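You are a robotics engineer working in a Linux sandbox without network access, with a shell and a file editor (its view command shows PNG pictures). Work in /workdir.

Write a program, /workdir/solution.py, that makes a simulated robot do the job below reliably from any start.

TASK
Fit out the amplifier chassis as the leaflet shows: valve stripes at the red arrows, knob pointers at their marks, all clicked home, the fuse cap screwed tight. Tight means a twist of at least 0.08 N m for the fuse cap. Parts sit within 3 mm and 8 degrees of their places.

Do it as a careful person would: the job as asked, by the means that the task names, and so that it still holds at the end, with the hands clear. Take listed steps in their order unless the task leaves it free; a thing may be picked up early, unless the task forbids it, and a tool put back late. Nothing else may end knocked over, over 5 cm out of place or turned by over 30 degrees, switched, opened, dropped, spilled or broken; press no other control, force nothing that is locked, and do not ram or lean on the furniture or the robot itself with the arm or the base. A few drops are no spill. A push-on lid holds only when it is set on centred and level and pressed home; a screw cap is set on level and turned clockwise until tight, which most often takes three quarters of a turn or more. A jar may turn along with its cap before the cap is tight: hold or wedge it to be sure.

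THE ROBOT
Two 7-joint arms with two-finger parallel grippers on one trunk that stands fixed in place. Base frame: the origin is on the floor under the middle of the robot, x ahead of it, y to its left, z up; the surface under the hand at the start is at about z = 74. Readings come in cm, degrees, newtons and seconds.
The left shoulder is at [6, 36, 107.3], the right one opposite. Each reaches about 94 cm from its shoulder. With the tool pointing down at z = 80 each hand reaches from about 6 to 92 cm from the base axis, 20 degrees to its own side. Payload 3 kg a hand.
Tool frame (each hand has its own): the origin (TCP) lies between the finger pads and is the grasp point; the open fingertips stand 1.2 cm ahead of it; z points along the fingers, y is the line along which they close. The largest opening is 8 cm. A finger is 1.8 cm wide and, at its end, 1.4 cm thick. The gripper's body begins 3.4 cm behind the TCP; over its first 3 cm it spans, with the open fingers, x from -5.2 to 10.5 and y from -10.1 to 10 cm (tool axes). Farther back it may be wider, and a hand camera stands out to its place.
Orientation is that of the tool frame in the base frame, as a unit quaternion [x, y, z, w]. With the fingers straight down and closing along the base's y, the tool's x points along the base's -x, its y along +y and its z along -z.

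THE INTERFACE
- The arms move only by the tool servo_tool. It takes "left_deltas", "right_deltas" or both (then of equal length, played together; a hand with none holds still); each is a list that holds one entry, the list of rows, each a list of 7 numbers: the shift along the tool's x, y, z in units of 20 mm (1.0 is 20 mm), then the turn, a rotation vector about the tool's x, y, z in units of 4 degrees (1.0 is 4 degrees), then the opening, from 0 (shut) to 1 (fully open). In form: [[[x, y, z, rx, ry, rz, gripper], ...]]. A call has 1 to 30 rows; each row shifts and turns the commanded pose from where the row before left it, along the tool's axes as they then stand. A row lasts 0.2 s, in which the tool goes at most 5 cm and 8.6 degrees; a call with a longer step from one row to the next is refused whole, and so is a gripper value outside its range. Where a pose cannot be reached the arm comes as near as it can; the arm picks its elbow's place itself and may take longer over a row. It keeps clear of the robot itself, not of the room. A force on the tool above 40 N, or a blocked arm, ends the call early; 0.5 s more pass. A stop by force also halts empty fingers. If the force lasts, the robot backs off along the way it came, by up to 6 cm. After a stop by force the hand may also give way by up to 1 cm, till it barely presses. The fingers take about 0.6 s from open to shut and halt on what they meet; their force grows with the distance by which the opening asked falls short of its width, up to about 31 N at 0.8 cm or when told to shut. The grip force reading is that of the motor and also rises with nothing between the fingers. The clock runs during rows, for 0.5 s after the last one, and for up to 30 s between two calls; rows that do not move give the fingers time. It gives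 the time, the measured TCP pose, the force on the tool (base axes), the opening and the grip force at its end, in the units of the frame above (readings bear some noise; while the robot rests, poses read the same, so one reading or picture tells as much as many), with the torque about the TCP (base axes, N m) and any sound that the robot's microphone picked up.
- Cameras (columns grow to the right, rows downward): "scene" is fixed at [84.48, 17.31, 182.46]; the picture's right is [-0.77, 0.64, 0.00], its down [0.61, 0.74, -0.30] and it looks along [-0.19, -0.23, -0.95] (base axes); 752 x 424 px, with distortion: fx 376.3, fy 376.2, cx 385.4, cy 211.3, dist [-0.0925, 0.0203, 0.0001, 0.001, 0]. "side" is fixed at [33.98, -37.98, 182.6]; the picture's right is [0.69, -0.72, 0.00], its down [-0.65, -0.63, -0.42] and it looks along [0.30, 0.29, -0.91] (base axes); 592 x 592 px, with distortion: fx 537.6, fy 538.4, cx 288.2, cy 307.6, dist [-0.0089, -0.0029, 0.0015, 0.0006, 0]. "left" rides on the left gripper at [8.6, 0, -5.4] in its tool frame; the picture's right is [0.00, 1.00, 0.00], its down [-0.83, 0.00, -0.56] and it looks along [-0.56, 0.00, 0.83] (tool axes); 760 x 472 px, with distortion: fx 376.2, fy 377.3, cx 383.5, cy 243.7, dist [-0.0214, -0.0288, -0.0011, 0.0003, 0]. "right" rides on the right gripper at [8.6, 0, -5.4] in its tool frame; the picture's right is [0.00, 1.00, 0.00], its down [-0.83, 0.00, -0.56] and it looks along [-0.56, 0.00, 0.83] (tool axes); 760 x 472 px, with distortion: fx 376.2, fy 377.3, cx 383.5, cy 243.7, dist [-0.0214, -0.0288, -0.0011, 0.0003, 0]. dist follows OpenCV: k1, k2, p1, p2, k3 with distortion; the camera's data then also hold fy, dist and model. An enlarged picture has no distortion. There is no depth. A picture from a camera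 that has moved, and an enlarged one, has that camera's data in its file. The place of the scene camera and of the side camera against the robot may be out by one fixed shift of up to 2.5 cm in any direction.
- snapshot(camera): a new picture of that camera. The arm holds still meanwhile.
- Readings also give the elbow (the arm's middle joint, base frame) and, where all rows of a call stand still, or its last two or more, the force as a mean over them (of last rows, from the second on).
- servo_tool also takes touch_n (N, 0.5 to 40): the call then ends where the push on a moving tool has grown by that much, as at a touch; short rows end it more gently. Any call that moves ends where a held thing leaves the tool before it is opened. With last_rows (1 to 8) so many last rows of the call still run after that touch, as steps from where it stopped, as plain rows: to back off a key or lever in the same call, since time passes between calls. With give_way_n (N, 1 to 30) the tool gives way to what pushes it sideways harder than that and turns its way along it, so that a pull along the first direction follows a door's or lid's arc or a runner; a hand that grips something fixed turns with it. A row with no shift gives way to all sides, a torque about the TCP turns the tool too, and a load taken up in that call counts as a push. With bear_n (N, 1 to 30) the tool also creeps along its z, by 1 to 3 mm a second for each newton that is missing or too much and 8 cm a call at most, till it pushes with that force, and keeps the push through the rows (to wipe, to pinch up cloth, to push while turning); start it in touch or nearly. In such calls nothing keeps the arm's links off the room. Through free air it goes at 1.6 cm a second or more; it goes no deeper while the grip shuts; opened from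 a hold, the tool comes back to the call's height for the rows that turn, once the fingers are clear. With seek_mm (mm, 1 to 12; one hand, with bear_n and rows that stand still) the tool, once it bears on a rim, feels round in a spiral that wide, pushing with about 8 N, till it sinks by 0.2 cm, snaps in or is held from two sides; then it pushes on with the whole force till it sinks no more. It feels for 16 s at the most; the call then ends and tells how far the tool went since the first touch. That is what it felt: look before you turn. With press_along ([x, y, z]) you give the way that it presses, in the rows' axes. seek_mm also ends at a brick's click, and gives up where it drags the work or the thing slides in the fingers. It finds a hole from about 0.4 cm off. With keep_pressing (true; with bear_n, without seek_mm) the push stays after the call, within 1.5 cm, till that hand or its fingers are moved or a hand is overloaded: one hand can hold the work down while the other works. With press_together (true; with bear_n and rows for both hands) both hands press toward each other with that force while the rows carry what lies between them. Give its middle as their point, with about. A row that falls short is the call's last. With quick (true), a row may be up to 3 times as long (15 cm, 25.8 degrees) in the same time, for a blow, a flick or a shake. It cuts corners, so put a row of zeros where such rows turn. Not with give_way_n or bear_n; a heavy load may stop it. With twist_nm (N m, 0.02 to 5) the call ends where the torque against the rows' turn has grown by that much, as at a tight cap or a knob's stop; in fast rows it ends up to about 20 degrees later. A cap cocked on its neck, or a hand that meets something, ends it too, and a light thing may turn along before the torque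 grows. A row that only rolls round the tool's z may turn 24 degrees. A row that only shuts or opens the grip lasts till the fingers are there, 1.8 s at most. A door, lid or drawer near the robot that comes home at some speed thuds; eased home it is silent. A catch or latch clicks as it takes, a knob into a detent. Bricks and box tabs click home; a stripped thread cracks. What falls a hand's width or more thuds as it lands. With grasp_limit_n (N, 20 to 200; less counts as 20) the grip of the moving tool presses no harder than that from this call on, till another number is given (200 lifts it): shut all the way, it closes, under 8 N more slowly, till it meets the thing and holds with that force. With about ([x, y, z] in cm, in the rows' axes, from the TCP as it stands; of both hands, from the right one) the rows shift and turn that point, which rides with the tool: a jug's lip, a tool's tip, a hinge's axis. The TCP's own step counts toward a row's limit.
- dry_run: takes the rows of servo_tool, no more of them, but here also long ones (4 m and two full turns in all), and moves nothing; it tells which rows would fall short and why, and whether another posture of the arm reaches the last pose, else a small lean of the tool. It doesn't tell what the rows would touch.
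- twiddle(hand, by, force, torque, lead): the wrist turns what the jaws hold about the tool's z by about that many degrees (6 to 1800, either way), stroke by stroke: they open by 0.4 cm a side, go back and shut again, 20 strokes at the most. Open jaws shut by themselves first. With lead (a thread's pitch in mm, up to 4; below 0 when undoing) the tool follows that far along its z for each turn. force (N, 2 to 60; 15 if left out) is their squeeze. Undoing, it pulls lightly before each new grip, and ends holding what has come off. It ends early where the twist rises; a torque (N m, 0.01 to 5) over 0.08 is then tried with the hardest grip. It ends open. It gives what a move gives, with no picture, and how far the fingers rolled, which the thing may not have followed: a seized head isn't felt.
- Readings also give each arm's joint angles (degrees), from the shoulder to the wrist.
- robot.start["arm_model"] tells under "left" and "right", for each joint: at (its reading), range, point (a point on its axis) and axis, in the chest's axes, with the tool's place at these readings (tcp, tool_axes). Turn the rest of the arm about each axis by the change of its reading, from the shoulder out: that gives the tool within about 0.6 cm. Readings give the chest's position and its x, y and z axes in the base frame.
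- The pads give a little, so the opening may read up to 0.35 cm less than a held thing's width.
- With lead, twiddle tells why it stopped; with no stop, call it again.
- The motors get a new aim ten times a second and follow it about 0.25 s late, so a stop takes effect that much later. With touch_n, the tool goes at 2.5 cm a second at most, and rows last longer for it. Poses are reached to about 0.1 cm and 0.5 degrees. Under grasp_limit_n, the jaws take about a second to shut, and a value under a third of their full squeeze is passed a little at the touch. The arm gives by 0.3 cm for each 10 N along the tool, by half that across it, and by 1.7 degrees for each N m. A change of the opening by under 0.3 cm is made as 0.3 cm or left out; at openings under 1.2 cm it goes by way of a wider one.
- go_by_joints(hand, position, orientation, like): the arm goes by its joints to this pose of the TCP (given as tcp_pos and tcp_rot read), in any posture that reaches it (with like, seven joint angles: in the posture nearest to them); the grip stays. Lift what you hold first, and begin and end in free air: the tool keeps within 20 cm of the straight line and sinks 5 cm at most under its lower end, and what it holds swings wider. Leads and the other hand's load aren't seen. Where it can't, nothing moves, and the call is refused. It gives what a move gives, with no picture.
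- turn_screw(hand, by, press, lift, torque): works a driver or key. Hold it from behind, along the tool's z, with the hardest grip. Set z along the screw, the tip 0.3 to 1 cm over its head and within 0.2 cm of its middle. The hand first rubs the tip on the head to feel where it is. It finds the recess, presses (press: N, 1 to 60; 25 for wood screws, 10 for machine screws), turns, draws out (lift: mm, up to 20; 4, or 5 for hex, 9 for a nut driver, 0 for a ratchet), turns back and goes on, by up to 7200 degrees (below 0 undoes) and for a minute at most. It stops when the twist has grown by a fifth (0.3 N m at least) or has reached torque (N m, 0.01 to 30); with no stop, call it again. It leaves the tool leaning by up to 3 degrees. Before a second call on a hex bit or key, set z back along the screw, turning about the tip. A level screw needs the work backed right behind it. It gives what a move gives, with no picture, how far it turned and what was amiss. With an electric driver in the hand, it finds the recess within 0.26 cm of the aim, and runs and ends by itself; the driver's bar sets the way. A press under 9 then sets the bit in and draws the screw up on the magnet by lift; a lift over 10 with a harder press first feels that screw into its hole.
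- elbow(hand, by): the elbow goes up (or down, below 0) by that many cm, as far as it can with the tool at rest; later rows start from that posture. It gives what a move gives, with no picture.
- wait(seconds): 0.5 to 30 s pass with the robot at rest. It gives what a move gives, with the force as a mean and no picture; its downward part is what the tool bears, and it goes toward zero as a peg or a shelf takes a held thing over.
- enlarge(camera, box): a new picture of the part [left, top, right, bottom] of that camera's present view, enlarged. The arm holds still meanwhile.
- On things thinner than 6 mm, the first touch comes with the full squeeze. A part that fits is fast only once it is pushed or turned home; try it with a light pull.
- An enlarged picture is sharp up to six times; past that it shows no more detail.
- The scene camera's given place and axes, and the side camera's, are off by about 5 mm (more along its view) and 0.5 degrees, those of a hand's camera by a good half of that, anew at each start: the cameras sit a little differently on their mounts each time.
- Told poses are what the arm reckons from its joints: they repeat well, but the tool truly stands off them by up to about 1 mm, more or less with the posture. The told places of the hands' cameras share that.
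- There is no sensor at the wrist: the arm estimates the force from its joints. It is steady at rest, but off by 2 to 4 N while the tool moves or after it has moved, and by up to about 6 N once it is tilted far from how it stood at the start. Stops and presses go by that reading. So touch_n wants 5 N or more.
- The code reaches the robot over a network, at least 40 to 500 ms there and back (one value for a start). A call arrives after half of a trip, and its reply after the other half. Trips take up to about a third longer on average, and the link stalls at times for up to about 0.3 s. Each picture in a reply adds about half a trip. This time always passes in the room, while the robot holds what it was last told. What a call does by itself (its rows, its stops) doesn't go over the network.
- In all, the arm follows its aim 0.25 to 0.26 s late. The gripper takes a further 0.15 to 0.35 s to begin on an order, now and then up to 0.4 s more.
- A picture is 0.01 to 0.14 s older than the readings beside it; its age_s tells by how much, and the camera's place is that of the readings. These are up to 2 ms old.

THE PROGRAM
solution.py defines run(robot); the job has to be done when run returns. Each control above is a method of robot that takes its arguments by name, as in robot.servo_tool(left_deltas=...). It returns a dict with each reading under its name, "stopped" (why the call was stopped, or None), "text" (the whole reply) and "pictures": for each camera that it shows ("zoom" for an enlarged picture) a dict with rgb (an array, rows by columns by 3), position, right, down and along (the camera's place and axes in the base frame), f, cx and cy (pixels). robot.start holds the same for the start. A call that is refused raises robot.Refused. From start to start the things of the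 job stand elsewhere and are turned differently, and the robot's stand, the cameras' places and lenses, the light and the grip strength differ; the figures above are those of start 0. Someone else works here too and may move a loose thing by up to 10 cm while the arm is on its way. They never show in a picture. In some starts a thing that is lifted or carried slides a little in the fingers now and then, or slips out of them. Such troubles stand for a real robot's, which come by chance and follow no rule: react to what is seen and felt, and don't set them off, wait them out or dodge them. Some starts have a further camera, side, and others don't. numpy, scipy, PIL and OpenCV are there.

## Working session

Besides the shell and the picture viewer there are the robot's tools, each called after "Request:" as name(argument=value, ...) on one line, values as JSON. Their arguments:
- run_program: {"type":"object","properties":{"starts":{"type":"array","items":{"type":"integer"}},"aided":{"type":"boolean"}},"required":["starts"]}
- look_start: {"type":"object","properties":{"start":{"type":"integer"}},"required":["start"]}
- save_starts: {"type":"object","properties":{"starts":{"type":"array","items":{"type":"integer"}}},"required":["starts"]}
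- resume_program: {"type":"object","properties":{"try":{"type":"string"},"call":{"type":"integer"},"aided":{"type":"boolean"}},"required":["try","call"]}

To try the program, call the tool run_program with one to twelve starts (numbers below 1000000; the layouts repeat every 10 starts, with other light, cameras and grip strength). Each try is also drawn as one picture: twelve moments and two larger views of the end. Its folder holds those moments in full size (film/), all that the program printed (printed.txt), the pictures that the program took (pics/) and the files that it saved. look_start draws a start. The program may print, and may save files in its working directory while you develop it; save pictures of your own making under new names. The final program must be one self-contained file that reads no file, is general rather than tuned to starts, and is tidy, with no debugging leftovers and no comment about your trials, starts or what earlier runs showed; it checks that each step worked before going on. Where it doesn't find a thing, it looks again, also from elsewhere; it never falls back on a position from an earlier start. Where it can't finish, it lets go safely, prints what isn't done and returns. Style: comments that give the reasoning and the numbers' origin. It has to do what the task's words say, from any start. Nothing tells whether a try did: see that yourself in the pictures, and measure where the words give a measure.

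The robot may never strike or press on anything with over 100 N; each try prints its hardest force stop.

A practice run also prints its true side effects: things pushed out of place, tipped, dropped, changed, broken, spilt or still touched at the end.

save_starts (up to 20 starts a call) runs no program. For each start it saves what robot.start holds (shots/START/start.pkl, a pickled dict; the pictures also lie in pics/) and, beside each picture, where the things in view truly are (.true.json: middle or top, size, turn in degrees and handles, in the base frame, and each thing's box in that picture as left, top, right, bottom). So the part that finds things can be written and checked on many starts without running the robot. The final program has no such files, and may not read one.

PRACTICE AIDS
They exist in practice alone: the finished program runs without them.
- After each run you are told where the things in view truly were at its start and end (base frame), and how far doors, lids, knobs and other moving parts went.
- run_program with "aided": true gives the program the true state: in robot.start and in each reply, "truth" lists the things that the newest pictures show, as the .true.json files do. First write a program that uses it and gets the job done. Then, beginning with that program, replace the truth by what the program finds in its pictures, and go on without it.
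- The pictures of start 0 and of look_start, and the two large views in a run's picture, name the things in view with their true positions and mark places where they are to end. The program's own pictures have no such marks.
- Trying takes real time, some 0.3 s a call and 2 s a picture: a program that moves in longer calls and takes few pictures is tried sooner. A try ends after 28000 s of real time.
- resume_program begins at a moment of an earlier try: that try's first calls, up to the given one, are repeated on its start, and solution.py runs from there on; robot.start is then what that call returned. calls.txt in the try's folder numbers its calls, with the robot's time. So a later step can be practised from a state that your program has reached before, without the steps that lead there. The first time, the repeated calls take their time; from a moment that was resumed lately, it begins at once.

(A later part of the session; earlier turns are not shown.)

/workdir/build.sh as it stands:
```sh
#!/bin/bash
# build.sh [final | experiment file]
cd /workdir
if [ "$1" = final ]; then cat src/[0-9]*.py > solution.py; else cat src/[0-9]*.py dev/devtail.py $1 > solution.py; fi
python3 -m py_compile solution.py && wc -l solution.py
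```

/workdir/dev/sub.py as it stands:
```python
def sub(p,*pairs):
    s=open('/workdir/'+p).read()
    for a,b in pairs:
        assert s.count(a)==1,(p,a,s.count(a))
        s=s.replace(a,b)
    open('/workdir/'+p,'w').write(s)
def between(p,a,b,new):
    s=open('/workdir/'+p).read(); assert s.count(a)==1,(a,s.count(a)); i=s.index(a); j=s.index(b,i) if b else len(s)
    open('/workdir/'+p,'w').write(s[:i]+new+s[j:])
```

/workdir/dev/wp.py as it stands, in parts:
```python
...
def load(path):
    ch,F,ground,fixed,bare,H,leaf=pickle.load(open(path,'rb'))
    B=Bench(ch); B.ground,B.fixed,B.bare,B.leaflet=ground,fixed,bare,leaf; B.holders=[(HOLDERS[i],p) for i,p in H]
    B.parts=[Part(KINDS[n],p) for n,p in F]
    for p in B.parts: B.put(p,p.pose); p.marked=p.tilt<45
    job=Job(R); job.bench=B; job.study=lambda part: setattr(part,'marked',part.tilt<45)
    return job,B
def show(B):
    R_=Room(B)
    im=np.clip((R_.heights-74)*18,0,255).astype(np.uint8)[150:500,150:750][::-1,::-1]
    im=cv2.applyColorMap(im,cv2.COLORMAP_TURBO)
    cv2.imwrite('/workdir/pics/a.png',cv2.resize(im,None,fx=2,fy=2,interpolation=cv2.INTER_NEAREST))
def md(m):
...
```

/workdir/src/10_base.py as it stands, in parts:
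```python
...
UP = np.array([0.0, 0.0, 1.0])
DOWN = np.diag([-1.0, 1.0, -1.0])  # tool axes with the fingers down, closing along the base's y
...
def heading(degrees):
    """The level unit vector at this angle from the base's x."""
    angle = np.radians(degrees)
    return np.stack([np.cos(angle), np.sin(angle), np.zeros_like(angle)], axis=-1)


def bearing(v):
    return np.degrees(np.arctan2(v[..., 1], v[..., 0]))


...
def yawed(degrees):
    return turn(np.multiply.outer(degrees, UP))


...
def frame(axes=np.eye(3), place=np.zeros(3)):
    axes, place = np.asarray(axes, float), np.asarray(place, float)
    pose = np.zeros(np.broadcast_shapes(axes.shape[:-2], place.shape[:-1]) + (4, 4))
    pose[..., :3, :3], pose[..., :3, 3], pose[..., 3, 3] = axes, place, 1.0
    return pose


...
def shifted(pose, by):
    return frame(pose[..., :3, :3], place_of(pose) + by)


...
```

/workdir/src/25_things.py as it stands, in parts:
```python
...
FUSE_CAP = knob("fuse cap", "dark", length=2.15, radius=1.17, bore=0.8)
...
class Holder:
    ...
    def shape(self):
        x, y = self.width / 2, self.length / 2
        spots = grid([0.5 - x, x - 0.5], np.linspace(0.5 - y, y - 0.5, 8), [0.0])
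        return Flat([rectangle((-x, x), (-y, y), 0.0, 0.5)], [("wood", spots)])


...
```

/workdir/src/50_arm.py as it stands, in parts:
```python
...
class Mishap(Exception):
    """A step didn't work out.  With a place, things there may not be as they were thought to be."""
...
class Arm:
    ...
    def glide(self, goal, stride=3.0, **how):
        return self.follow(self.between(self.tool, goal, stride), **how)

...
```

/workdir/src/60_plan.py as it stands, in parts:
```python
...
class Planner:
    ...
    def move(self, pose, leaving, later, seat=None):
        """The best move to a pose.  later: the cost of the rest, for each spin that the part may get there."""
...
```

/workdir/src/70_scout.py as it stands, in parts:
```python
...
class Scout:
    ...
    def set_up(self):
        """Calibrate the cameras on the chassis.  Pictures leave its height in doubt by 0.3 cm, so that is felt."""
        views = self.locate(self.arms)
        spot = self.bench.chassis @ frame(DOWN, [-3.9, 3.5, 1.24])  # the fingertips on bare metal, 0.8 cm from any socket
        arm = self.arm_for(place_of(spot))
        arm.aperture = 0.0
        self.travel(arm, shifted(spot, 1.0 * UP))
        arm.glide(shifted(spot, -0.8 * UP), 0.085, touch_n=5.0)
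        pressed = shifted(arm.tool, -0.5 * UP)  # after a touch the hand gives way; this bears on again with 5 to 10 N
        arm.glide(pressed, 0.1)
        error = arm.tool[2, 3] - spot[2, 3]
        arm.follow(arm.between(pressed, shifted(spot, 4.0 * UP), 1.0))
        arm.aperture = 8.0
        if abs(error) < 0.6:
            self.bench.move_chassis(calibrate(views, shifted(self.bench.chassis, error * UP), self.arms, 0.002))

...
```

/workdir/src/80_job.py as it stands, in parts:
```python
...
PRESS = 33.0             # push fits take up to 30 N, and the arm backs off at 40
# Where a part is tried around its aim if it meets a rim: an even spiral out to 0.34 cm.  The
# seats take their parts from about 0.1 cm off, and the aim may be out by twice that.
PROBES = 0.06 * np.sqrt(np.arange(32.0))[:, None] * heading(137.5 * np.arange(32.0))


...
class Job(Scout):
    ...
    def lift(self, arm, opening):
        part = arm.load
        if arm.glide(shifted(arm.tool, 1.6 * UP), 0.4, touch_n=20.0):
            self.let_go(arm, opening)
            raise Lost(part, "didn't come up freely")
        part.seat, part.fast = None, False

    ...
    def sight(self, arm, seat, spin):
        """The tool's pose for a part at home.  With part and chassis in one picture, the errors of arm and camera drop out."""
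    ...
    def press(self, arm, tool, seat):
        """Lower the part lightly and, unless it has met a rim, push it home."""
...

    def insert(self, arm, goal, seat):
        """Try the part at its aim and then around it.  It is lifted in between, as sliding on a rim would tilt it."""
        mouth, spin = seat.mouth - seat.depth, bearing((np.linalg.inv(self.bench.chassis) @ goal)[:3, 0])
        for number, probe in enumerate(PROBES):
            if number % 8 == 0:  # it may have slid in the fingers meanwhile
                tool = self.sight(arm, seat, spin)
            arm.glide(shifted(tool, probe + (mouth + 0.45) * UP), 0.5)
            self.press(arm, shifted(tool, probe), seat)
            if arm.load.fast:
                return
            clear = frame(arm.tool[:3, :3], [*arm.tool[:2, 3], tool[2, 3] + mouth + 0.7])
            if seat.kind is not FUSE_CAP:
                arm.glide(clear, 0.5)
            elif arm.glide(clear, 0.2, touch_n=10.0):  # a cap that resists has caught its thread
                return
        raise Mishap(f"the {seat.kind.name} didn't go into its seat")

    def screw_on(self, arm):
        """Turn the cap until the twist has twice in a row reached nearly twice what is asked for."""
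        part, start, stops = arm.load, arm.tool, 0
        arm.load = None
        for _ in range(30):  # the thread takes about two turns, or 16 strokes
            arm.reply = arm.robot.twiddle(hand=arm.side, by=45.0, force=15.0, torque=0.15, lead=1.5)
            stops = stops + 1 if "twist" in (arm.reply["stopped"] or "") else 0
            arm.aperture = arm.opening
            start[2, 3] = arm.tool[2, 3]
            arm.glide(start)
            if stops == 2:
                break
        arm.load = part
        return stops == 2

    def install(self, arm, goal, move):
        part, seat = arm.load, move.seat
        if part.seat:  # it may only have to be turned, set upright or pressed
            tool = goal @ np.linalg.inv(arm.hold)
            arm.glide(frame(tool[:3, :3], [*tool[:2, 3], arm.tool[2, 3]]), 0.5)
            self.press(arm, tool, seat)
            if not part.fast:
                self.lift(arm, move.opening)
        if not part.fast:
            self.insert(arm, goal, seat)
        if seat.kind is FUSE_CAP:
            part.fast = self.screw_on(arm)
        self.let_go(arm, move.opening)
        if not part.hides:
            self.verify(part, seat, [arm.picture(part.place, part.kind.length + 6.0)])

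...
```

```bash
cd /workdir && sed -n 175,460p src/40_bench.py
```

```text
def calibrate(views, chassis, arms, height_doubt):
    """Fit the chassis' pose together with how these arms' cameras sit on their mounts, and each one's white."""
    for arm in arms:
        arm.mount = np.eye(4)
    total = np.zeros(6 + 6 * len(arms))
    prior = linalg.block_diag(doubt((5.0, 5.0, height_doubt), (0.002, 0.002, 10.0)), *[doubt((0.25, 0.25, 0.5), 0.3)] * len(arms))
    slop = np.linalg.inv(doubt(0.06, 0.08))  # the tool stands off its told pose anew in each picture
    for reach in (1.0, 0.7, 0.5, 0.35, 0.25, 0.15, 0.12, 0.12):
        matrix, vector = prior.copy(), -prior @ total
        for view in views:
            own, pull = (a[0] for a in view.pulls(CHASSIS, chassis[None], reach))
            lever = adjoint(view.tool, place_of(chassis))
            soft = np.linalg.inv(np.eye(6) + own @ lever @ slop @ lever.T)
            chain = np.hstack([np.eye(6)] + [-adjoint(view.camera, place_of(chassis)) * (arm is view.arm) for arm in arms])
            matrix += chain.T @ soft @ own @ chain
            vector += chain.T @ soft @ pull
        step = np.linalg.solve(matrix, vector)
        total += step
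        chassis = moved(chassis, step[:6])
        for arm, change in zip(arms, step[6:].reshape(-1, 6)):
            arm.mount = arm.mount @ moved(np.eye(4), change)
    bare = carry(chassis, grid([-4.5, 1.5], np.arange(-2, 15, 2), [0]))  # plain grey metal
    for arm in arms:
        rgb = np.concatenate([sample(v.rgb, v.project(bare))[v.shows(bare)] for v in views if v.arm is arm]) + 1.0
        rgb = rgb[rgb.max(1) <= max(245, np.median(rgb.max(1)))]
        arm.white = np.median(rgb / rgb[:, 1:2], axis=0)
    return chassis


def rests(kind):
    """The ways in which a part can rest on a level top at the origin."""
    lying = heading(np.arange(0.0, 360.0, 12.0 if kind.length > 3.0 else 30.0))
    axes = np.array([*[UP] * kind.stands, *[-UP] * kind.topsy, *lying])
    return frame(turn(swing(UP, axes)), np.outer(np.where(axes[:, 2] == 0, kind.radius, kind.length / 2), UP))


def leans(kind):
    """The ways in which a part can lean on something with its foot near the origin, as it may after a fall."""
    axes = turn(np.concatenate([tilt * heading(np.arange(0.0, 360.0, 24.0)) for tilt in (25.0, 45.0, 65.0)]))
    return frame(axes, np.outer(kind.length / 2 * axes[:, 2, 2] + 0.3 * kind.radius, UP))


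class Bench:
    def __init__(self, chassis):
        self.chassis = chassis
        self.ground = np.full(MAP_SIZE, self.table, np.float32)  # the table and the mat on it
        self.fixed = self.ground.copy()                          # with the leaflet and the cloth
        self.bare = np.zeros(MAP_SIZE, bool)                     # where a part may be put down
        self.holders, self.leaflet, self.parts = [], None, []
        self.failures = []                                       # poses of the tool at which a grasp went wrong

    # ---- the fixed things

    @property
    def table(self):
        return self.chassis[2, 3] - CHASSIS_HEIGHT - MAT_HEIGHT

    def move_chassis(self, pose):
        for part in self.parts:
            if part.seat:
                part.pose = pose @ np.linalg.inv(self.chassis) @ part.pose
        self.chassis = pose

    def plan_view(self, views, colour, height):
        """The share of a colour at each cell of the maps, over all the pictures that show it."""
        points = np.c_[CORNER + CELL * grid(range(0, MAP_SIZE[0], 2), range(0, MAP_SIZE[1], 2)), np.full(np.prod(MAP_SIZE) // 4, height)]
        total, count = np.zeros((2, len(points)), np.float32)
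        for view in views:
            seen = view.shows(points)
            total[seen] += sample(view.paints[COLOURS.index(colour)].astype(np.float32), view.project(points[seen]) / 2)
            count += seen
        return np.kron((total / np.maximum(count, 1)).reshape(np.array(MAP_SIZE) // 2), np.ones((2, 2), np.float32))

    @staticmethod
    def blobs(mask, least):
        """The cells of each patch in a mask that covers at least that many square cm."""
        mask = cv2.morphologyEx(mask.astype(np.uint8), cv2.MORPH_OPEN, np.ones((5, 5), np.uint8))
        count, labels, stats, _ = cv2.connectedComponentsWithStats(mask)
        return [np.argwhere(labels == k) for k in range(1, count) if stats[k, cv2.CC_STAT_AREA] * CELL ** 2 >= least]

    def find_furniture(self, views):
        top = self.table + MAT_HEIGHT
        self.ground[:] = self.table
        mat = np.concatenate(self.blobs(self.plan_view(views, "mat", top) > 0.5, 60.0) + [np.zeros((0, 2), int)])
        outline = carry(self.chassis, corners((-10, 10), (-16, 16), [-CHASSIS_HEIGHT]))
        middle, size, angle = cv2.minAreaRect(np.concatenate([CORNER + CELL * mat, outline[:, :2]]).astype(np.float32))
        x, y = np.outer(size, [-0.5, 0.5])
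        pose = refine(views, Flat([rectangle(x, y, 0.0)]), frame(yawed(angle), [[*middle, top]]), doubt((1, 1, 0.02), (0.01, 0.01, 1)))[0]
        raise_to(self.ground, carry(pose, corners(x, y, [0.0])), top)
        self.fixed = self.ground.copy()

        spots = place_of(self.chassis) * [1, 1, 0] + grid(np.arange(7, 29, 7), np.arange(-49, 50, 7), [self.table])
        guesses = search(views, LEAFLET, frame(yawed(np.arange(-30.0, 31.0, 3.0))), spots, 1.0, 12, axis=0)
        pose, score = best_fit(views, LEAFLET, guesses, doubt((2, 2, 0.3), (0.1, 1, 3)), (1.2, 0.8, 0.5, 0.3), 0.3)
        if score > SURE:
            self.leaflet = carry(pose, LEAFLET_CORNERS)
            for share in np.linspace(0.0, 1.0, 30):  # steps over the sheet, and its prop behind it
                foot = self.leaflet[:2] + max(share - 0.04, -0.02) * (self.leaflet[:1:-1] - self.leaflet[:2])
                raise_to(self.fixed, np.r_[foot, self.leaflet[2:] + 8.0 * pose[:3, 0]], np.interp(share, [0, 1], self.leaflet[1:3, 2]))
        views = self.without_chassis(views)

        for cloth in self.blobs(self.plan_view(views, "yellow", self.table + 1.0) > 0.4, 25.0):
            mask = np.zeros(MAP_SIZE, np.uint8)
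            mask[tuple(cloth.T)] = 1
            inward = CELL * cv2.distanceTransform(cv2.morphologyEx(mask, cv2.MORPH_CLOSE, np.ones((15, 15))), cv2.DIST_L2, 3)
            self.fixed = np.maximum(self.fixed, self.table + np.minimum(0.8 * inward, 4.5))  # its folds pile up inwards
        self.bare = self.plan_view(views, "mat", top) + self.plan_view(views, "grey", self.table) * (1 - self.plan_view(views, "dark", self.table)) > 0.6
        self.find_holders(views)

    def find_holders(self, views):
        mat = self.table + MAT_HEIGHT
        self.holders, left, fits = [], list(HOLDERS), []
        wood = cv2.morphologyEx(self.plan_view(views, "wood", mat + HOLDERS[-1].height), cv2.MORPH_CLOSE, np.ones((7, 7)))
        for blob in self.blobs(wood > 0.4, 4.0):
            for holder in HOLDERS:
                spot = np.r_[CORNER + CELL * blob.mean(0), mat + holder.height]
                guesses = search(views, holder.shape, frame(yawed(np.arange(0.0, 180.0, 4.0))), [spot], 0.7, 4, axis=0)
                fits.append((*best_fit(views, holder.shape, guesses, doubt((1, 1, 0.02), (0.01, 0.01, 5)), (0.5, 0.3, 0.2, 0.12)), holder))
        for pose, score, holder in sorted(fits, key=lambda fit: -fit[1]):
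            if score > SURE and holder in left and all(norm(place_of(pose) - place_of(other)) > 4.0 for _, other in self.holders):
                self.holders.append((holder, pose))
                left.remove(holder)

    def without_chassis(self, views):
        views = [view.copy() for view in views]
        for view in views:
            view.hide(carry(self.chassis, corners((-10.1, 10.1), (-16.1, 16.1), [0.0])))
            view.hide(carry(self.chassis, corners(*TRANSFORMER)))
        return views

    def mask(self, view, part=None):
        """Strike from a picture what stands in front of a part, or of the chassis' top."""
        eye = place_of(view.camera)
        view.floor = self.supports(fittings=True)
        limit = norm((part.place - eye)[:2]) if part and not view.arm.load else np.inf
        for other in self.parts:
            if other is not part and norm((other.place - eye)[:2]) < limit - 0.5:
                view.hide(other.kind.hull(other.pose))
        for box in (corners(*TRANSFORMER), corners((-10, 10), (-16, 16), (-CHASSIS_HEIGHT, 0.0))):
            box = carry(self.chassis, box)
            if not part or view.arm.load:
                view.hide(box)
                break
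            if part.place[2] < box[:, 2].max() and crosses(part.place, eye, box):
                view.hide(box)

    def supports(self, fittings=False):
        """Heights of the level tops that a part can lie on, and if asked of all else on the chassis."""
        heights = self.ground.copy()
        for holder, pose in self.holders:
            raise_to(heights, carry(pose, corners((-0.5, 0.5), (-0.5, 0.5), [0]) * [holder.width, holder.length, 0]), pose[2, 3])
        raise_to(heights, carry(self.chassis, corners((-10, 10), (-16, 16), [0])), self.chassis[2, 3])
        if fittings:
            raise_to(heights, carry(self.chassis, corners(*TRANSFORMER)), self.chassis[2, 3] + TRANSFORMER[2][1])
            for spots, radius, height in FITTINGS:
                for spot in spots:
                    raise_to(heights, carry(self.chassis, circle(*spot, 0.0, radius)[:, :3]), self.chassis[2, 3] + height)
        return heights

    def holes(self, kind):
        """The poses of a part of this kind in each hole that takes it."""
        return [pose @ frame(place=[0.0, y, kind.length / 2 - kind.sunk])
                for holder, pose in self.holders if kind in holder.takes for y in holder.holes]

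    # ---- the loose parts

    def busy_spots(self, views, middle, span, on_chassis):
        """Points on a grid, at each height of support there, with the edges and colours seen near them."""
        supports = self.supports()
        spots = middle * [1, 1, 0] + grid(*(np.arange(-s, s + 0.1, 4.2) for s in span), [0])
        patch = grid(np.linspace(-2.7, 2.7, 10), np.linspace(-2.7, 2.7, 10), [0])
        spots = np.array([spot + level * UP for spot in spots for level in np.unique(supports[cells_of(spot + 0.8 * patch)])
                          if self.fixed[cells_of(spot + patch)].min() < level + 2.0 and (level > self.table + 4.0) == on_chassis]).reshape(-1, 3)
        points = spots[:, None] + patch + 1.2 * UP
        total, count = np.zeros((len(spots), 1 + len(COLOURS))), np.zeros((len(spots), 1))
        for view in views:
            seen = view.shows(points)
            pixels = view.project(points) / 2
            # A part shows edges in many directions; the rim of the mat or of a rack in few.
            maps = [np.sort(view.layers[:8], axis=0)[4], *view.layers[8:]]
            total += np.transpose([((sample(layer, pixels) > 128) * seen).sum(1) for layer in maps])
            count += seen.sum(1, keepdims=True)
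        return spots, total / (count + 30)

    def possible(self, kind, poses, itself=None):
        """False for poses in which a part would hang in the air, or be inside its support or another part."""
        supports, hull = self.supports(), kind.hull(poses)
        borne = (hull[..., 2] - supports[cells_of(hull)]).min(-1) < 0.7
        under = np.maximum(supports, self.fixed)
        for other in self.parts:
            if other is not itself and (kind, other.kind) != (CAN, SMALL_VALVE):
                raise_over(under, other.kind, other.pose)
        return borne & (place_of(poses)[:, 2] > under[cells_of(place_of(poses))] + 0.5 * min(kind.radius, 0.4))

    def settle(self, views, kind, pose):
        """The nearest pose at rest on a level top, in a hole or on a seat, unless the pictures speak against it."""
        hull = kind.hull(pose)
        level = min(np.unique(self.supports()[cells_of(hull)]), key=lambda height: abs(height - hull[:, 2].min()))
        along = axis_of(pose)
        if abs(along[2]) > 0.7:
            rest = frame(turn(swing(along, UP * np.sign(along[2]))) @ pose[:3, :3], [*pose[:2, 3], level + kind.length / 2])
            homes = self.holes(kind) + [seat.pose(self.chassis) for seat in SEATS if seat.kind is kind]
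            rest[:3, 3] = next((place_of(home) for home in homes if norm(place_of(home) - place_of(pose)) < 0.7), rest[:3, 3])
            prior = doubt((0.3, 0.3, 0.01), 0.1)
        else:
            rest = frame(turn(swing(along, along * [1, 1, 0])) @ pose[:3, :3], [*pose[:2, 3], level + kind.radius])
            prior = doubt((0.3, 0.3, 0.05), (1.5, 1.5, 10.0))
        if abs(rest[2, 3] - pose[2, 3]) > 0.5:
            return pose
        rest = refine(views, kind.shape, rest[None], prior, (0.25, 0.15, 0.12, 0.12))[0]
        at_rest, free = agreement(views, kind.shape, np.array([rest, pose]))
        return rest if at_rest > free - 0.06 else pose

    def put(self, part, pose):
        """Note a part's pose, and with it the seat that the part is at, if any."""
        part.pose = pose
        part.seat = next((seat for seat in SEATS if seat.kind is part.kind and part.tilt < 15.0
                          and norm(place_of(seat.pose(self.chassis)) - part.place) < 0.9), None)
        part.fast = part.fast and part.seat is not None

    def find_anew(self, views, middle, span):
        """Find the loose parts in an area: in the holes and where they were, then anywhere at rest, then leaning."""
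        def inside(pose):
            return np.all(np.abs(place_of(pose) - middle)[:2] < span)

        before, self.parts = self.parts, [part for part in self.parts if part.seat or not inside(part.pose)]
        wanted, floor = [seat.kind for seat in SEATS], self.supports(fittings=True)
        for part in self.parts:
            wanted.remove(part.kind)
        for view in views:
            view.floor = floor
            for part in self.parts:
                view.hide(part.kind.hull(part.pose))
        around, likely = self.without_chassis(views), {}
        for kind in dict.fromkeys(wanted):
            if poses := list(filter(inside, self.holes(kind) + [part.pose for part in before if part.kind is kind])):
                poses = refine(around, kind.shape, np.array(poses), doubt(0.15, 2.0), (0.3, 0.2, 0.12))
                likely[kind] = poses[self.possible(kind, poses)]
        self.parts += self.claim(around, wanted, likely, SURE + 0.2)  # what is less clear has to hold its own against the search
        for ways, least in ((rests, SURE), (leans, SURE + 0.05)):
            self.parts += self.claim(around, wanted, self.guess(around, wanted, ways, middle, span, False, likely), least)
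            # The chassis' sockets and clamps look much like parts.
            self.parts += self.claim(views, wanted, self.guess(views, wanted, ways, middle, span, True, {}), least + 0.15)

    def guess(self, views, wanted, ways, middle, span, on_chassis, guesses):
        """Add to the guessed poses of each wanted kind by searching an area, on the chassis or around it."""
        if not wanted:
            return guesses
        spots, evidence = self.busy_spots(views, middle, span, on_chassis)
        floor = np.maximum(self.supports(), self.fixed)
        for kind in dict.fromkeys(wanted):
            near = spots[(evidence[:, 0] > 0.03) & (evidence[:, 1 + int(kind.shape.spots[0, 0])] > 0.01)]
            if len(near):
                poses = search(views, kind.shape, ways(kind), near, 0.6, 15 + 15 * wanted.count(kind), floor=floor)
                poses = refine(views, kind.shape, poses, doubt((0.5, 0.5, 0.15), 10.0))
                poses = poses[self.possible(kind, poses)]
                scores = agreement(views, kind.shape, poses)
                best = [k for k in distinct(poses, scores, 2 + wanted.count(kind)) if scores[k] > 0.3]
                poses = np.reshape([polish(views, kind, poses[k]) for k in best], (-1, 4, 4))
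                guesses[kind] = np.concatenate([poses[self.possible(kind, poses)], guesses.get(kind, poses[:0])])
        return guesses

    def claim(self, views, wanted, guesses, least):
        """Take the best guesses one by one off the wanted list; each is then struck from the pictures."""
        guesses = {kind: poses for kind, poses in guesses.items() if kind in wanted}
        scores = {kind: np.append(agreement(views, kind.shape, poses), 0.0) for kind, poses in guesses.items()}
        found = []
        while kinds := [kind for kind in wanted if kind in scores and scores[kind].max() > least]:
            # A large shape that fits explains more of the pictures than a small one that fits as well.
            kind = max(kinds, key=lambda k: (scores[k].max() - 0.3) * np.sqrt(k.length * k.radius))
            part = Part(kind)
            self.put(part, self.settle(views, kind, guesses[kind][scores[kind].argmax()]))
            found.append(part)
            wanted.remove(kind)
            for view in views:
                view.hide(part.place + 1.1 * (kind.hull(part.pose) - part.place))
            for other, poses in guesses.items():
                gap = norm(place_of(poses) - part.place)
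                scores[other][np.flatnonzero(gap < kind.radius)] = 0.0
                near = np.flatnonzero((gap < 12.0) & (scores[other][:-1] > 0.7 * least))
                scores[other][near] = agreement(views, other.shape, poses[near])
        return found
```

```bash
cd /workdir && cat src/60_plan.py
```

```text
# ---------------------------------------------------------------------------------------------
# Planning.  The hand comes to each part and leaves it straight up and down, so a height map of
# the bench tells which poses are free.
# ---------------------------------------------------------------------------------------------

SPINS = np.arange(0.0, 360.0, 10.0)
MARGINS = (0.12, 0.5, 0.9, 1.4, 2.0)                # room kept around things, from tight to ample
CRAMP = np.array([np.inf, 6.0, 2.5, 1.0, 0.0])      # the cost of having none, the least, ... of that room
DETOUR = 8.0                                        # the cost of putting a part down on the way
AWKWARD = 10.0                                      # the cost from which it may pay to make room before taking a part
SHOVE = 6                                           # how far a part is pushed along before it is looked at again
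EASY = np.array([52.0, 0.0, 74.0])                  # a point that both hands reach in nearly any pose


@dataclass
class Grasps:
    """All the ways to take a kind of part."""
    poses: np.ndarray        # of the tool in the part's frame, by spin about its axis and by grasp
    widths: np.ndarray
    openings: np.ndarray     # of the fingers as they come and go
    costs: np.ndarray
    risks: np.ndarray        # costs for each cm that the part is carried


@lru_cache(maxsize=None)
def grasps_of(kind):
    """The fingers close across the part, pitched from its top (0) to its foot (180), or on its ends."""
    found = []
    pitches = np.r_[np.arange(0.0, 61.0, 7.5), np.arange(75.0, 166.0, 15.0), 127.5, 142.5]
    for pitch, station in itertools.product(np.r_[pitches, -pitches[1:], 180.0], kind.stations):
        if abs(pitch) > 90.0 and kind.topsy:
            station = kind.length - station
        low, high, radius = next(stretch for stretch in kind.body if station < stretch[1])
        line_of_touch = np.arange(low, min(high, kind.length - 0.5 * bool(kind.shape.dome)), 0.05)
        axes = turn([0.0, pitch, 0.0]) @ DOWN
        cos, sin = np.abs(heading(pitch)[:2])
        # The bite is how far the axis passes ahead of the TCP.  For a lying part it follows from
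        # how far the pad's leading corner (0.95 aside, 1.2 ahead) may dig past the axis.  The
        # fingertips are rounded: with hardly any dig they hold a thick part but ride up a thin one.
        digs = np.array([radius - 0.2, 0.3] + [0.08, -0.1] * bool(cos < 0.01 and radius > 1.3) if sin > 0.4 else [])
        for bite in np.unique(np.r_[0.0, 0.5, 1.2 - (digs - 0.95 * cos) / max(sin, 0.4)].clip(0.0).round(2)):
            tcp = station * UP - bite * axes[:, 2]
            x, _, z = ((np.outer(line_of_touch, UP) - tcp) @ axes).T
            touch = 0.05 * np.sum((np.abs(x) < 0.95) & (z > -0.7) & (z < (1.35 if cos < 0.01 else 1.25)))
            dig = (1.2 - bite) * sin + 0.95 * cos
            if touch >= min(0.7, 1.2 * radius):
                cost = 2.5 * max(1.9 - touch, 0.0) + 12.0 * max(0.6 - dig, 0.0) + 0.4 * bite
                # At the limit of reach it takes finer steps, of spin and along it, to get at a lying part.
                shallow = dig < 0.31 and sin > 0.8 and station > kind.length / 2 > 3.5
                steps = grid([0.0, 3.3, 6.7] if dig < 0.1 else [0.0], [0.0, -0.33, -0.67] if shallow else [0.0])
                found += [(frame(yawed(spin)) @ frame(axes, tcp + (shift - kind.length / 2) * UP), 2 * radius, cost, 0.04 + max(0.3 - dig, 0.0))
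                          for spin, shift in steps]
    if 3.0 < kind.length < 7.0 and kind.radius > 0.5:
        # Taken by its ends it still holds when the pads come somewhat askew or off its middle.
        ways = [(skew, roll, 0.0) for skew in (0.0, 10.0, -10.0, 18.0, -18.0) for roll in (0.0, 6.0, -6.0)]
        ways += [(skew, 0.0, aside) for skew in (0.0, 7.0, -7.0) for aside in (0.45, -0.45)]
        for side, (skew, roll, aside), bite in itertools.product((90.0, -90.0), ways, (0.3, 0.6)):
            axes = turn([0.0, 90.0, 0.0]) @ DOWN @ yawed(side + skew) @ turn([roll, 0.0, 0.0])
            cost = 4.0 + bite + 0.03 * skew ** 2 + 0.2 * abs(roll) + 4.0 * abs(aside)
            found.append((frame(axes, axes @ [aside, 0.0, -bite]), kind.length, cost, 0.04))
    poses, widths, costs, risks = (np.array(column * 2) for column in zip(*found))
    snug = np.arange(len(poses)) >= len(found)  # each grasp with 1 cm to spare on each side, and with 0.4
    return Grasps(frame(yawed(SPINS))[:, None] @ poses, widths, np.minimum(widths + np.where(snug, 0.8, 2.0), 8.0), costs + 1.5 * snug, risks)


class Room:
    """The free space over the bench, with one part left out: the one that is to be moved."""

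    def __init__(self, bench, *without):
        self.bench, self.heights = bench, np.maximum(bench.fixed, bench.supports(fittings=True))
        for part in bench.parts:
            if part not in without:
                raise_over(self.heights, part.kind, part.pose)
        things = (self.heights > bench.ground + 0.05).astype(np.float32)
        discs = [cv2.getStructuringElement(cv2.MORPH_ELLIPSE, (2 * round(margin / CELL) + 1,) * 2) for margin in MARGINS]
        self.grown = np.dstack([cv2.dilate(self.heights + 0.4 * (margin - 0.2) * things, disc) + 0.04 for margin, disc in zip(MARGINS, discs)])
        # If nothing else will do, a fingertip may come down until it touches a holder.
        self.grown[..., 0] -= 0.25 * np.any([np.abs(self.grown[..., 0] - pose[2, 3]) < 0.1 for _, pose in bench.holders], axis=0)

    def admits(self, kind, pose):
        hull = kind.hull(pose)
        return np.all(self.heights[cells_of(hull)] < hull[:, 2] + 0.2)

    def cramp(self, points, rank, itself):
        """How many of the margins each set of points keeps; the body's rank is one above the fingers'."""
        cells, z = cells_of(points), points[..., 2]
        room = np.min(z[..., None] - self.grown[..., rank:rank + 4][cells], axis=-2)
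        return np.sum(room > rank * np.array([0.1, 0.4, 0.7, 1.0]), axis=-1) * np.all(itself[cells] < z - 0.4 * rank, axis=-1)

    def costs(self, arms, tools, openings, kind=None, pose=None):
        """For each arm the cost of each pose of the tool, around a part of some kind at some pose."""
        itself = np.zeros(MAP_SIZE, np.float32)
        if kind:
            raise_over(itself, kind, pose)
        shape, openings = tools.shape[:-2], np.broadcast_to(openings, tools.shape[:-2]).ravel()
        tools = tools.reshape(-1, 4, 4).astype(np.float32)
        lean, roll = angle_between(axis_of(tools), -UP), np.abs(angle_between(tools[:, :3, 1], UP) - 90.0)
        live = np.flatnonzero((lean < 61.0) & (roll < 31.0))
        kept = self.cramp(carry(tools[live], fingers(openings[live]).astype(np.float32)), 0, itself)
        live, kept = live[kept > 0], kept[kept > 0]
        kept = np.minimum(kept, self.cramp(carry(tools[live], BODY.astype(np.float32)), 1, itself))
        live, kept = live[kept > 0], kept[kept > 0]
        costs = np.full((len(arms), len(tools)), np.inf)
        for row, arm in zip(costs, arms) if len(live) else ():
            strain, wrist = arm.posture(tools[live])
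            strain = np.maximum(strain, arm.posture(shifted(tools[live], 7.0 * UP))[0])
            row[live] = CRAMP[np.minimum(kept, self.cramp(wrist, 1, itself))] + 3.0 * strain + (lean[live] / 30.0) ** 2 + (roll[live] / 10.0) ** 2
        return costs.reshape((len(arms),) + shape)

    def table(self, arms, kind, pose):
        """The costs by arm, spin and grasp for taking a part at a pose, or for leaving it there."""
        grasps = grasps_of(kind)
        tools = pose @ grasps.poses
        costs = self.costs(arms, tools, grasps.openings, kind, pose) + grasps.costs / 2
        for failure in self.bench.failures:  # what went wrong once is likely to do so again
            unlike = norm(place_of(tools) - place_of(failure)) + angle_between(axis_of(tools), axis_of(failure)) / 10.0
            costs += DETOUR * np.exp(-unlike ** 2) * dot(tools[..., :3, 1], failure[:3, 1]) ** 8
        return costs

    def shortfall(self, arm, tools, load=True):
        """By how much each pose of the tool lies too low for a passage with what the hand holds."""
        points = np.r_[fingers(arm.opening), fingers(max(arm.aperture, arm.opening)), BODY]
        if arm.load and load:
            points = np.r_[points, arm.load.kind.hull(arm.hold)]
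        points = np.concatenate([carry(tools, points), arm.posture(tools)[1]], axis=-2)
        return (self.grown[..., -1][cells_of(points)] + 1.0 - points[..., 2]).max(-1)

    def hidden(self, points, eyes):
        """For each eye the share of these points that something hides from it."""
        rays = points[:, None] + unit(eyes[:, None] - points)[:, :, None] * np.arange(1.0, 14.0)[:, None]
        return np.mean(np.any(rays[..., 2] < self.heights[cells_of(rays)], axis=-1), axis=-1)

    def route(self, arm, goal):
        """Straight up, across as low as is safe (a part that slips then falls least), and straight down."""
        direct = arm.between(arm.tool, goal, 1.0)
        needed = direct[:, 2, 3] + self.shortfall(arm, direct).clip(0.0)
        needed = ndimage.maximum_filter1d(needed, 7)  # the arm lags and so cuts corners
        ridge = np.minimum(np.maximum.accumulate(needed), np.maximum.accumulate(needed[::-1])[::-1])
        ridge = np.max(ridge[:, None] - 0.7 * np.abs(np.subtract.outer(*[np.arange(len(ridge))] * 2)), axis=0)
        across = shifted(direct, np.outer(ridge - direct[:, 2, 3], UP))
        across = across[np.unique(np.r_[0:len(across):2, len(across) - 1])]
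        return np.concatenate([arm.between(direct[0], across[0], 2.0), across, arm.between(across[-1], goal, 2.0)])

    def open_spots(self, places, shunned=None):
        """Open spots on the bare, level table or mat: near these places, and where both arms reach well.

        They lie out of a hand's way from a shunned place.
        """
        bench, anchors = self.bench, [*places, *(EASY + [0.0, y, 0.0] for y in (0.0, 20.0, -20.0))]
        free = CELL * cv2.distanceTransform(((self.heights < bench.ground + 0.05) & bench.bare).astype(np.uint8), cv2.DIST_L2, 3)
        level = cv2.morphologyEx(bench.ground, cv2.MORPH_GRADIENT, np.ones((25, 25))) == 0
        cells = np.argwhere((level & (free > 4.0))[:cells_of(EASY + 28.0)[0]])  # farther out a hand has to lean to reach
        spots = np.c_[CORNER + CELL * cells, bench.ground[tuple(cells.T)]]
        merit, chosen = np.minimum(free[tuple(cells.T)], 11.0), []
        if shunned is not None:
            merit = merit - 40.0 * (norm(spots - shunned) < 16.0)
        for anchor in anchors if len(spots) else ():
            chosen.append(spots[np.argmax(merit - 0.35 * norm((spots - anchor)[:, :2]))])
            merit = merit - 20.0 * (norm(spots - chosen[-1]) < 5.0)
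        return chosen

    def rest_for(self, arm):
        """The best pose in which an arm can leave what it holds, as it holds it; None if there is none."""
        kind, pose = arm.load.kind, arm.tool @ arm.hold
        along, goals = axis_of(pose), []
        ways = [(unit(along * [1, 1, 0] + 1e-6), kind.radius), (UP, kind.length / 2)] + [(-UP, kind.length / 2)] * kind.topsy
        for spot, (axis, height) in itertools.product(self.open_spots([place_of(pose)] * 2), ways):
            goals.append(frame(turn(swing(along, axis)) @ pose[:3, :3], spot + height * UP))
        choices = []
        for goal in goals:
            spun = frame(yawed(SPINS) @ goal[:3, :3], place_of(goal))
            costs = self.costs([arm], spun @ np.linalg.inv(arm.hold), min(arm.opening + 2.0, 8.0))[0]
            choices.append((costs.min() + 0.1 * norm(place_of(goal) - place_of(pose)), spun[costs.argmin()]))
        cost, goal = min(choices, key=lambda choice: choice[0], default=(np.inf, None))
        return goal if np.isfinite(cost) else None


@dataclass
class Move:
    """An arm takes a part with the tool at one pose and lets go of it with the tool at another."""
    cost: float
    arm: Arm
    pose: np.ndarray         # of the part at the end
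    start: np.ndarray
    end: np.ndarray
    width: float             # 0 where the shut fingers only push the part along
    opening: float
    seat: Seat = None        # None where the part is only put down


class Planner:
    """Finds the next move that brings a part nearer to its seat."""

    def __init__(self, bench, arms, part, seat, *ignored):
        self.arms, self.part, self.kind, self.seat = arms, part, part.kind, seat
        self.room, self.grasps = Room(bench, part, *ignored), grasps_of(part.kind)
        self.pose, self.shunned = part.pose, None
        if part.tilt > 45.0:  # spin its frame so that some grasps come from straight above
            self.pose = part.pose @ frame(yawed(bearing(part.pose[2, :3])))
        self.keyed = bool(self.kind.mark) and part.marked and part.tilt <= 45.0
        self.taking = self.room.table(arms, self.kind, self.pose)

    def effort(self):
        """A rough cost, for choosing among parts of one kind."""
        return self.taking.min() + DETOUR * (self.part.tilt > 6.0)

    @cached_property
    def seating(self):
        pose = self.seat.pose(self.room.bench.chassis)
        costs = self.room.table(self.arms, self.kind, pose)
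        eyes = place_of(pose @ self.grasps.poses @ self.arms[0].lens) + 2.5 * UP  # the camera should see the part on its way in
        costs += 5.0 * self.room.hidden(carry(pose, [self.kind.length / 2 * UP]), eyes.reshape(-1, 3)).reshape(costs.shape[1:])
        lean = angle_between(axis_of(self.grasps.poses[0]), -UP)
        if self.kind is FUSE_CAP:  # it is screwed on about the tool's own axis, to and fro by 50 degrees
            return ndimage.maximum_filter1d(np.where(lean < 1.0, costs, np.inf), 11, axis=1, mode="wrap")
        return costs + (lean / 12.0) ** 2

    @cached_property
    def spots(self):
        return self.room.open_spots([self.part.place, place_of(self.seat.pose(self.room.bench.chassis))], self.shunned)

    @cached_property
    def stands(self):
        """The part upright on each open spot, with the costs there."""
        poses = [frame(place=spot + self.kind.length / 2 * UP) for spot in self.spots if self.kind.stands]
        return [(pose, self.room.table(self.arms, self.kind, pose)) for pose in poses]

    def move(self, pose, leaving, later, seat=None):
        """The best move to a pose.  later: the cost of the rest, for each spin that the part may get there."""
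        spins = range(len(SPINS)) if np.ndim(later) else [0]
        going = self.taking + self.grasps.risks * norm(place_of(pose) - self.part.place)
        totals = np.array([going + np.roll(leaving, -k, axis=1) + np.ravel(later)[k] for k in spins], np.float32)
        k, arm, spin, grasp = np.unravel_index(totals.argmin(), totals.shape)
        start, end = self.pose @ self.grasps.poses[spin, grasp], pose @ self.grasps.poses[(spin + k) % len(SPINS), grasp]
        return Move(totals.min(), self.arms[arm], end @ np.linalg.inv(start) @ self.part.pose, start, end,
                    self.grasps.widths[grasp], self.grasps.openings[grasp], seat)

    def home(self):
        """Straight to the seat.  A part that lies or leans is not known well enough for that."""
        if self.part.tilt > 6.0 and self.kind.stands or self.kind.mark and not self.keyed:
            return []
        return [self.move(self.seat.pose(self.room.bench.chassis), self.seating, 0.0 if self.keyed else np.zeros(len(SPINS)), self.seat)]

    def upright(self):
        """To stand on an open spot from which either arm can take it to the seat."""
        moves = []
        for pose, costs in self.stands:
            later = np.array([np.min(np.roll(costs, -k, axis=1) + self.seating) for k in range(len(SPINS))])
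            later = later if self.keyed else np.full(len(SPINS), later.min())
            moves.append(self.move(pose, costs, DETOUR + later + 0.04 * norm(place_of(pose) - place_of(self.seat.pose(self.room.bench.chassis)))))
        return moves

    def lying(self):
        """To lie on an open spot, turned so that it can be stood up from there."""
        onward = np.min([costs.min(1) for _, costs in self.stands] or [self.seating.min(1)], axis=0)
        moves = []
        for spot, along in itertools.product(self.spots[::2], heading(np.arange(0.0, 360.0, 45.0))):
            pose = frame(np.transpose([UP, np.cross(along, UP), along]), spot + self.kind.radius * UP)
            costs = self.room.table(self.arms, self.kind, pose)
            later = np.min(costs.min(1) + onward)
            if self.part.tilt > 135.0:  # off its head it may go to any lie, and be turned from there
                later = min(later, 4 * DETOUR + costs.min())
            moves.append(self.move(pose, costs, np.full(len(SPINS), 2 * DETOUR + 5.0 + later)))
        for spot in self.spots if self.part.tilt > 135.0 else ():  # or, as it stands, to where the hand has more room to lean
            pose = frame(DOWN, spot + self.kind.length / 2 * UP)
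            if norm(spot - self.part.place) > 8.0:
                moves.append(self.move(pose, self.room.table(self.arms, self.kind, pose), np.full(len(SPINS), 10 * DETOUR + norm(spot - EASY))))
        return moves

    def shove(self):
        """For a lying part: the best push along itself or along a wall, towards where it is easier to take, or None."""
        best, axis = None, axis_of(self.pose)
        spin, *lean, aside = grid([0, 90, 180, 270], *[np.arange(-30, 31, 5)] * 2, np.linspace(-1.0, 1.0, 5)).T
        aside = aside * np.where(spin % 180 == 0, 1.0, 0.5)  # the shut fingers are 2.8 by 1.8 cm
        square = wrap(4 * (bearing(self.room.bench.chassis[:3, 0]) - bearing(axis))) / 4  # the racks stand square to the chassis
        for skew, end in grid([0.0, square] if abs(square) < 25.0 else [0.0], [1, -1]) if abs(axis[2]) < 0.2 else ():
            along = heading(bearing(-end * axis) + skew)
            # The fingertips come down to 0.3 cm under its axis, with 0.7 cm to spare behind it.
            tips = self.part.place + end * self.kind.length / 2 * axis - 0.3 * UP
            axes = turn(np.c_[(*lean, 0.0 * spin)]) @ yawed(bearing(along) + spin) @ DOWN
            tools = frame(axes, tips) @ frame(place=aside[:, None] * heading(90.0 + spin) - 1.2 * UP)
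            skin = carry(tools, fingers(0.0)) - tips
            tools = shifted(tools, np.outer(-0.7 - np.where(skin[..., 2] < self.kind.radius + 0.3, skin @ along, 0.0).max(1), along))
            costs, takings = self.room.costs(self.arms, tools, 0.0, self.kind, self.pose), []
            for way in range(1, 22):
                if way <= SHOVE:
                    costs = np.maximum(costs, self.room.costs(self.arms, shifted(tools, (way + 0.7) * along), 0.0))
                totals = costs / 2 + 2.0 * np.abs(aside) + 0.4 * way + 0.2 * abs(skew)
                pose = shifted(self.pose, way * along)
                if totals.min() >= (best.cost if best else np.inf) or way > 2 and not self.room.admits(self.kind, pose):
                    break
                # It ends a little off its aim, so the places 1 cm short of that and beyond it count too.
                takings.append(self.room.table(self.arms, self.kind, pose).min())
                cost = totals.min() + np.mean(np.minimum(takings[-3:], 4 * AWKWARD))
                if way > 2 and np.isfinite(takings[-2]) and cost < (best.cost if best else np.inf):
                    (arm, k), step = np.unravel_index(totals.argmin(), totals.shape), min(way - 1, SHOVE) * along
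                    best = Move(cost, self.arms[arm], shifted(self.part.pose, step), tools[k], shifted(tools[k], step + 0.7 * along), 0.0, 0.0)
        return best

    def away_from(self, place):
        self.shunned = place
        return self.best(self.upright, self.lying)

    def best(self, *stages):
        """The cheapest move, or None.  Detours are only worked out where they may pay."""
        moves = []
        for rank, stage in enumerate(stages or (self.home, self.upright, self.lying)):
            if np.isfinite(self.taking.min()) and all(move.cost > rank * DETOUR + self.taking.min() + 4.0 for move in moves):
                moves += [move for move in stage() if np.isfinite(move.cost)]
        return min(moves, key=lambda move: move.cost, default=None)
```

```bash
cd /workdir && export OMP_NUM_THREADS=1 && python3 - <<'EOF'
exec(open('/workdir/dev/sub.py').read())
sub('src/70_scout.py',
 ("""        spot = self.bench.chassis @ frame(DOWN, [-3.9, 3.5, 1.24])  # the fingertips on bare metal, 0.8 cm from any socket
""","""        spot = self.bench.chassis @ frame(DOWN, [-3.9, 3.5, 1.35])  # the shut fingertips on its top, 0.8 cm from any socket
"""))
sub('src/80_job.py',
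 ("""# Where a part is tried around its aim if it meets a rim: an even spiral out to 0.34 cm.  The
# seats take their parts from about 0.1 cm off, and the aim may be out by twice that.
PROBES = 0.06 * np.sqrt(np.arange(32.0))[:, None] * heading(137.5 * np.arange(32.0))
""","""# Where a part is tried around its aim if it meets a rim, as the seats take their parts only from
# about 0.1 cm off: an even spiral, out to 0.27 cm along the line on which the fingers close and to
# 0.43 across it, where neither the pads nor the hand's camera fix the part's place as well.
PROBES = 0.06 * np.sqrt(np.arange(32.0))[:, None] * heading(137.5 * np.arange(32.0)) * [0.8, 1.3, 0.0]
"""))
between('src/80_job.py','    def insert(self','    def screw_on(', '''    def withdraw(self, arm, tool, seat):
        """Lift a part that hasn't gone in clear of its seat, as sliding on a rim would tilt it."""
        clear = frame(arm.tool[:3, :3], [*arm.tool[:2, 3], tool[2, 3] + seat.mouth - seat.depth + 0.7])
        if seat.kind is FUSE_CAP:  # a cap that resists has caught its thread
            arm.load.fast = bool(arm.glide(clear, 0.2, touch_n=10.0))
        else:
            arm.glide(clear, 0.5)

    def insert(self, arm, goal, seat):
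        """Try the part at its aim and then around it."""
        spin = bearing((np.linalg.inv(self.bench.chassis) @ goal)[:3, 0])
        for number, probe in enumerate(PROBES):
            if number % 8 == 0:  # it may have slid in the fingers meanwhile
                aim = self.sight(arm, seat, spin)
            tool = shifted(aim, yawed(bearing(aim[:3, 1])) @ probe)
            arm.glide(shifted(tool, (seat.mouth - seat.depth + 0.45) * UP), 0.5)
            self.press(arm, tool, seat)
            if not arm.load.fast:
                self.withdraw(arm, tool, seat)
            if arm.load.fast:
                return
        raise Mishap(f"the {seat.kind.name} didn't go into its seat")

''')
sub('src/80_job.py',
 ("""            if not part.fast:
                self.lift(arm, move.opening)
""","""            if not part.fast and part.hides:
                self.withdraw(arm, tool, seat)
            elif not part.fast:
                self.lift(arm, move.opening)
"""))
EOF
sed -n '/def withdraw/,/def screw_on/p' src/80_job.py | tail -8; ./build.sh; ls runs/031_start11/pics | head -30; ls runs | grep -E "^0(21|30|31)"
```

```text
            self.press(arm, tool, seat)
            if not arm.load.fast:
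                self.withdraw(arm, tool, seat)
            if arm.load.fast:
                return
        raise Mishap(f"the {seat.kind.name} didn't go into its seat")

    def screw_on(self, arm):
2218 solution.py
000_left.json
000_left.png
000_right.json
000_right.png
000_scene.json
000_scene.png
000_side.json
000_side.png
004_zoom.json
004_zoom.png
007_zoom.json
007_zoom.png
009_zoom.json
009_zoom.png
012_zoom.json
012_zoom.png
014_zoom.json
014_zoom.png
021_zoom.json
021_zoom.png
023_zoom.json
023_zoom.png
026_zoom.json
026_zoom.png
029_zoom.json
029_zoom.png
038_zoom.json
038_zoom.png
040_zoom.json
040_zoom.png
021_start10
021_start12
021_start16
021_start17
021_start18
030_start11
030_start13
030_start14
030_start15
030_start19
031_start11
031_start13
031_start14
```

```bash
cd /workdir && export OMP_NUM_THREADS=1 && python3 - <<'EOF'
import glob,json,cv2,numpy as np
runs=['021_start10','031_start11','021_start12','031_start13','031_start14','030_start15','021_start16','021_start17','021_start18','030_start19']
tiles=[]
for r in runs:
    fs=sorted(glob.glob(f'runs/{r}/pics/*_zoom.json'))[1:9]
    best=None
    for f in fs:
        j=json.load(open(f)); 
        s=-j['along'][2]
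        if best is None or s>best[0]: best=(s,f,j)
    s,f,j=best
    im=cv2.imread(f[:-5]+'.png')
    a=np.degrees(np.arctan2(j['right'][0],-j['right'][1]))
    h,w=im.shape[:2]
    M=cv2.getRotationMatrix2D((w/2,h/2),a,0.62*760/w); M[:,2]+=np.array([240-w/2,170-h/2])
    t=cv2.warpAffine(im,M,(480,340),flags=cv2.INTER_AREA); cv2.putText(t,r,(5,15),0,0.5,(0,255,255),1); tiles.append(t)
tiles+= [tiles[0]*0]*2
cv2.imwrite('pics/a.png',np.vstack([np.hstack(tiles[i:i+3]) for i in range(0,12,3)]))
EOF
```

```text
(no output)
```

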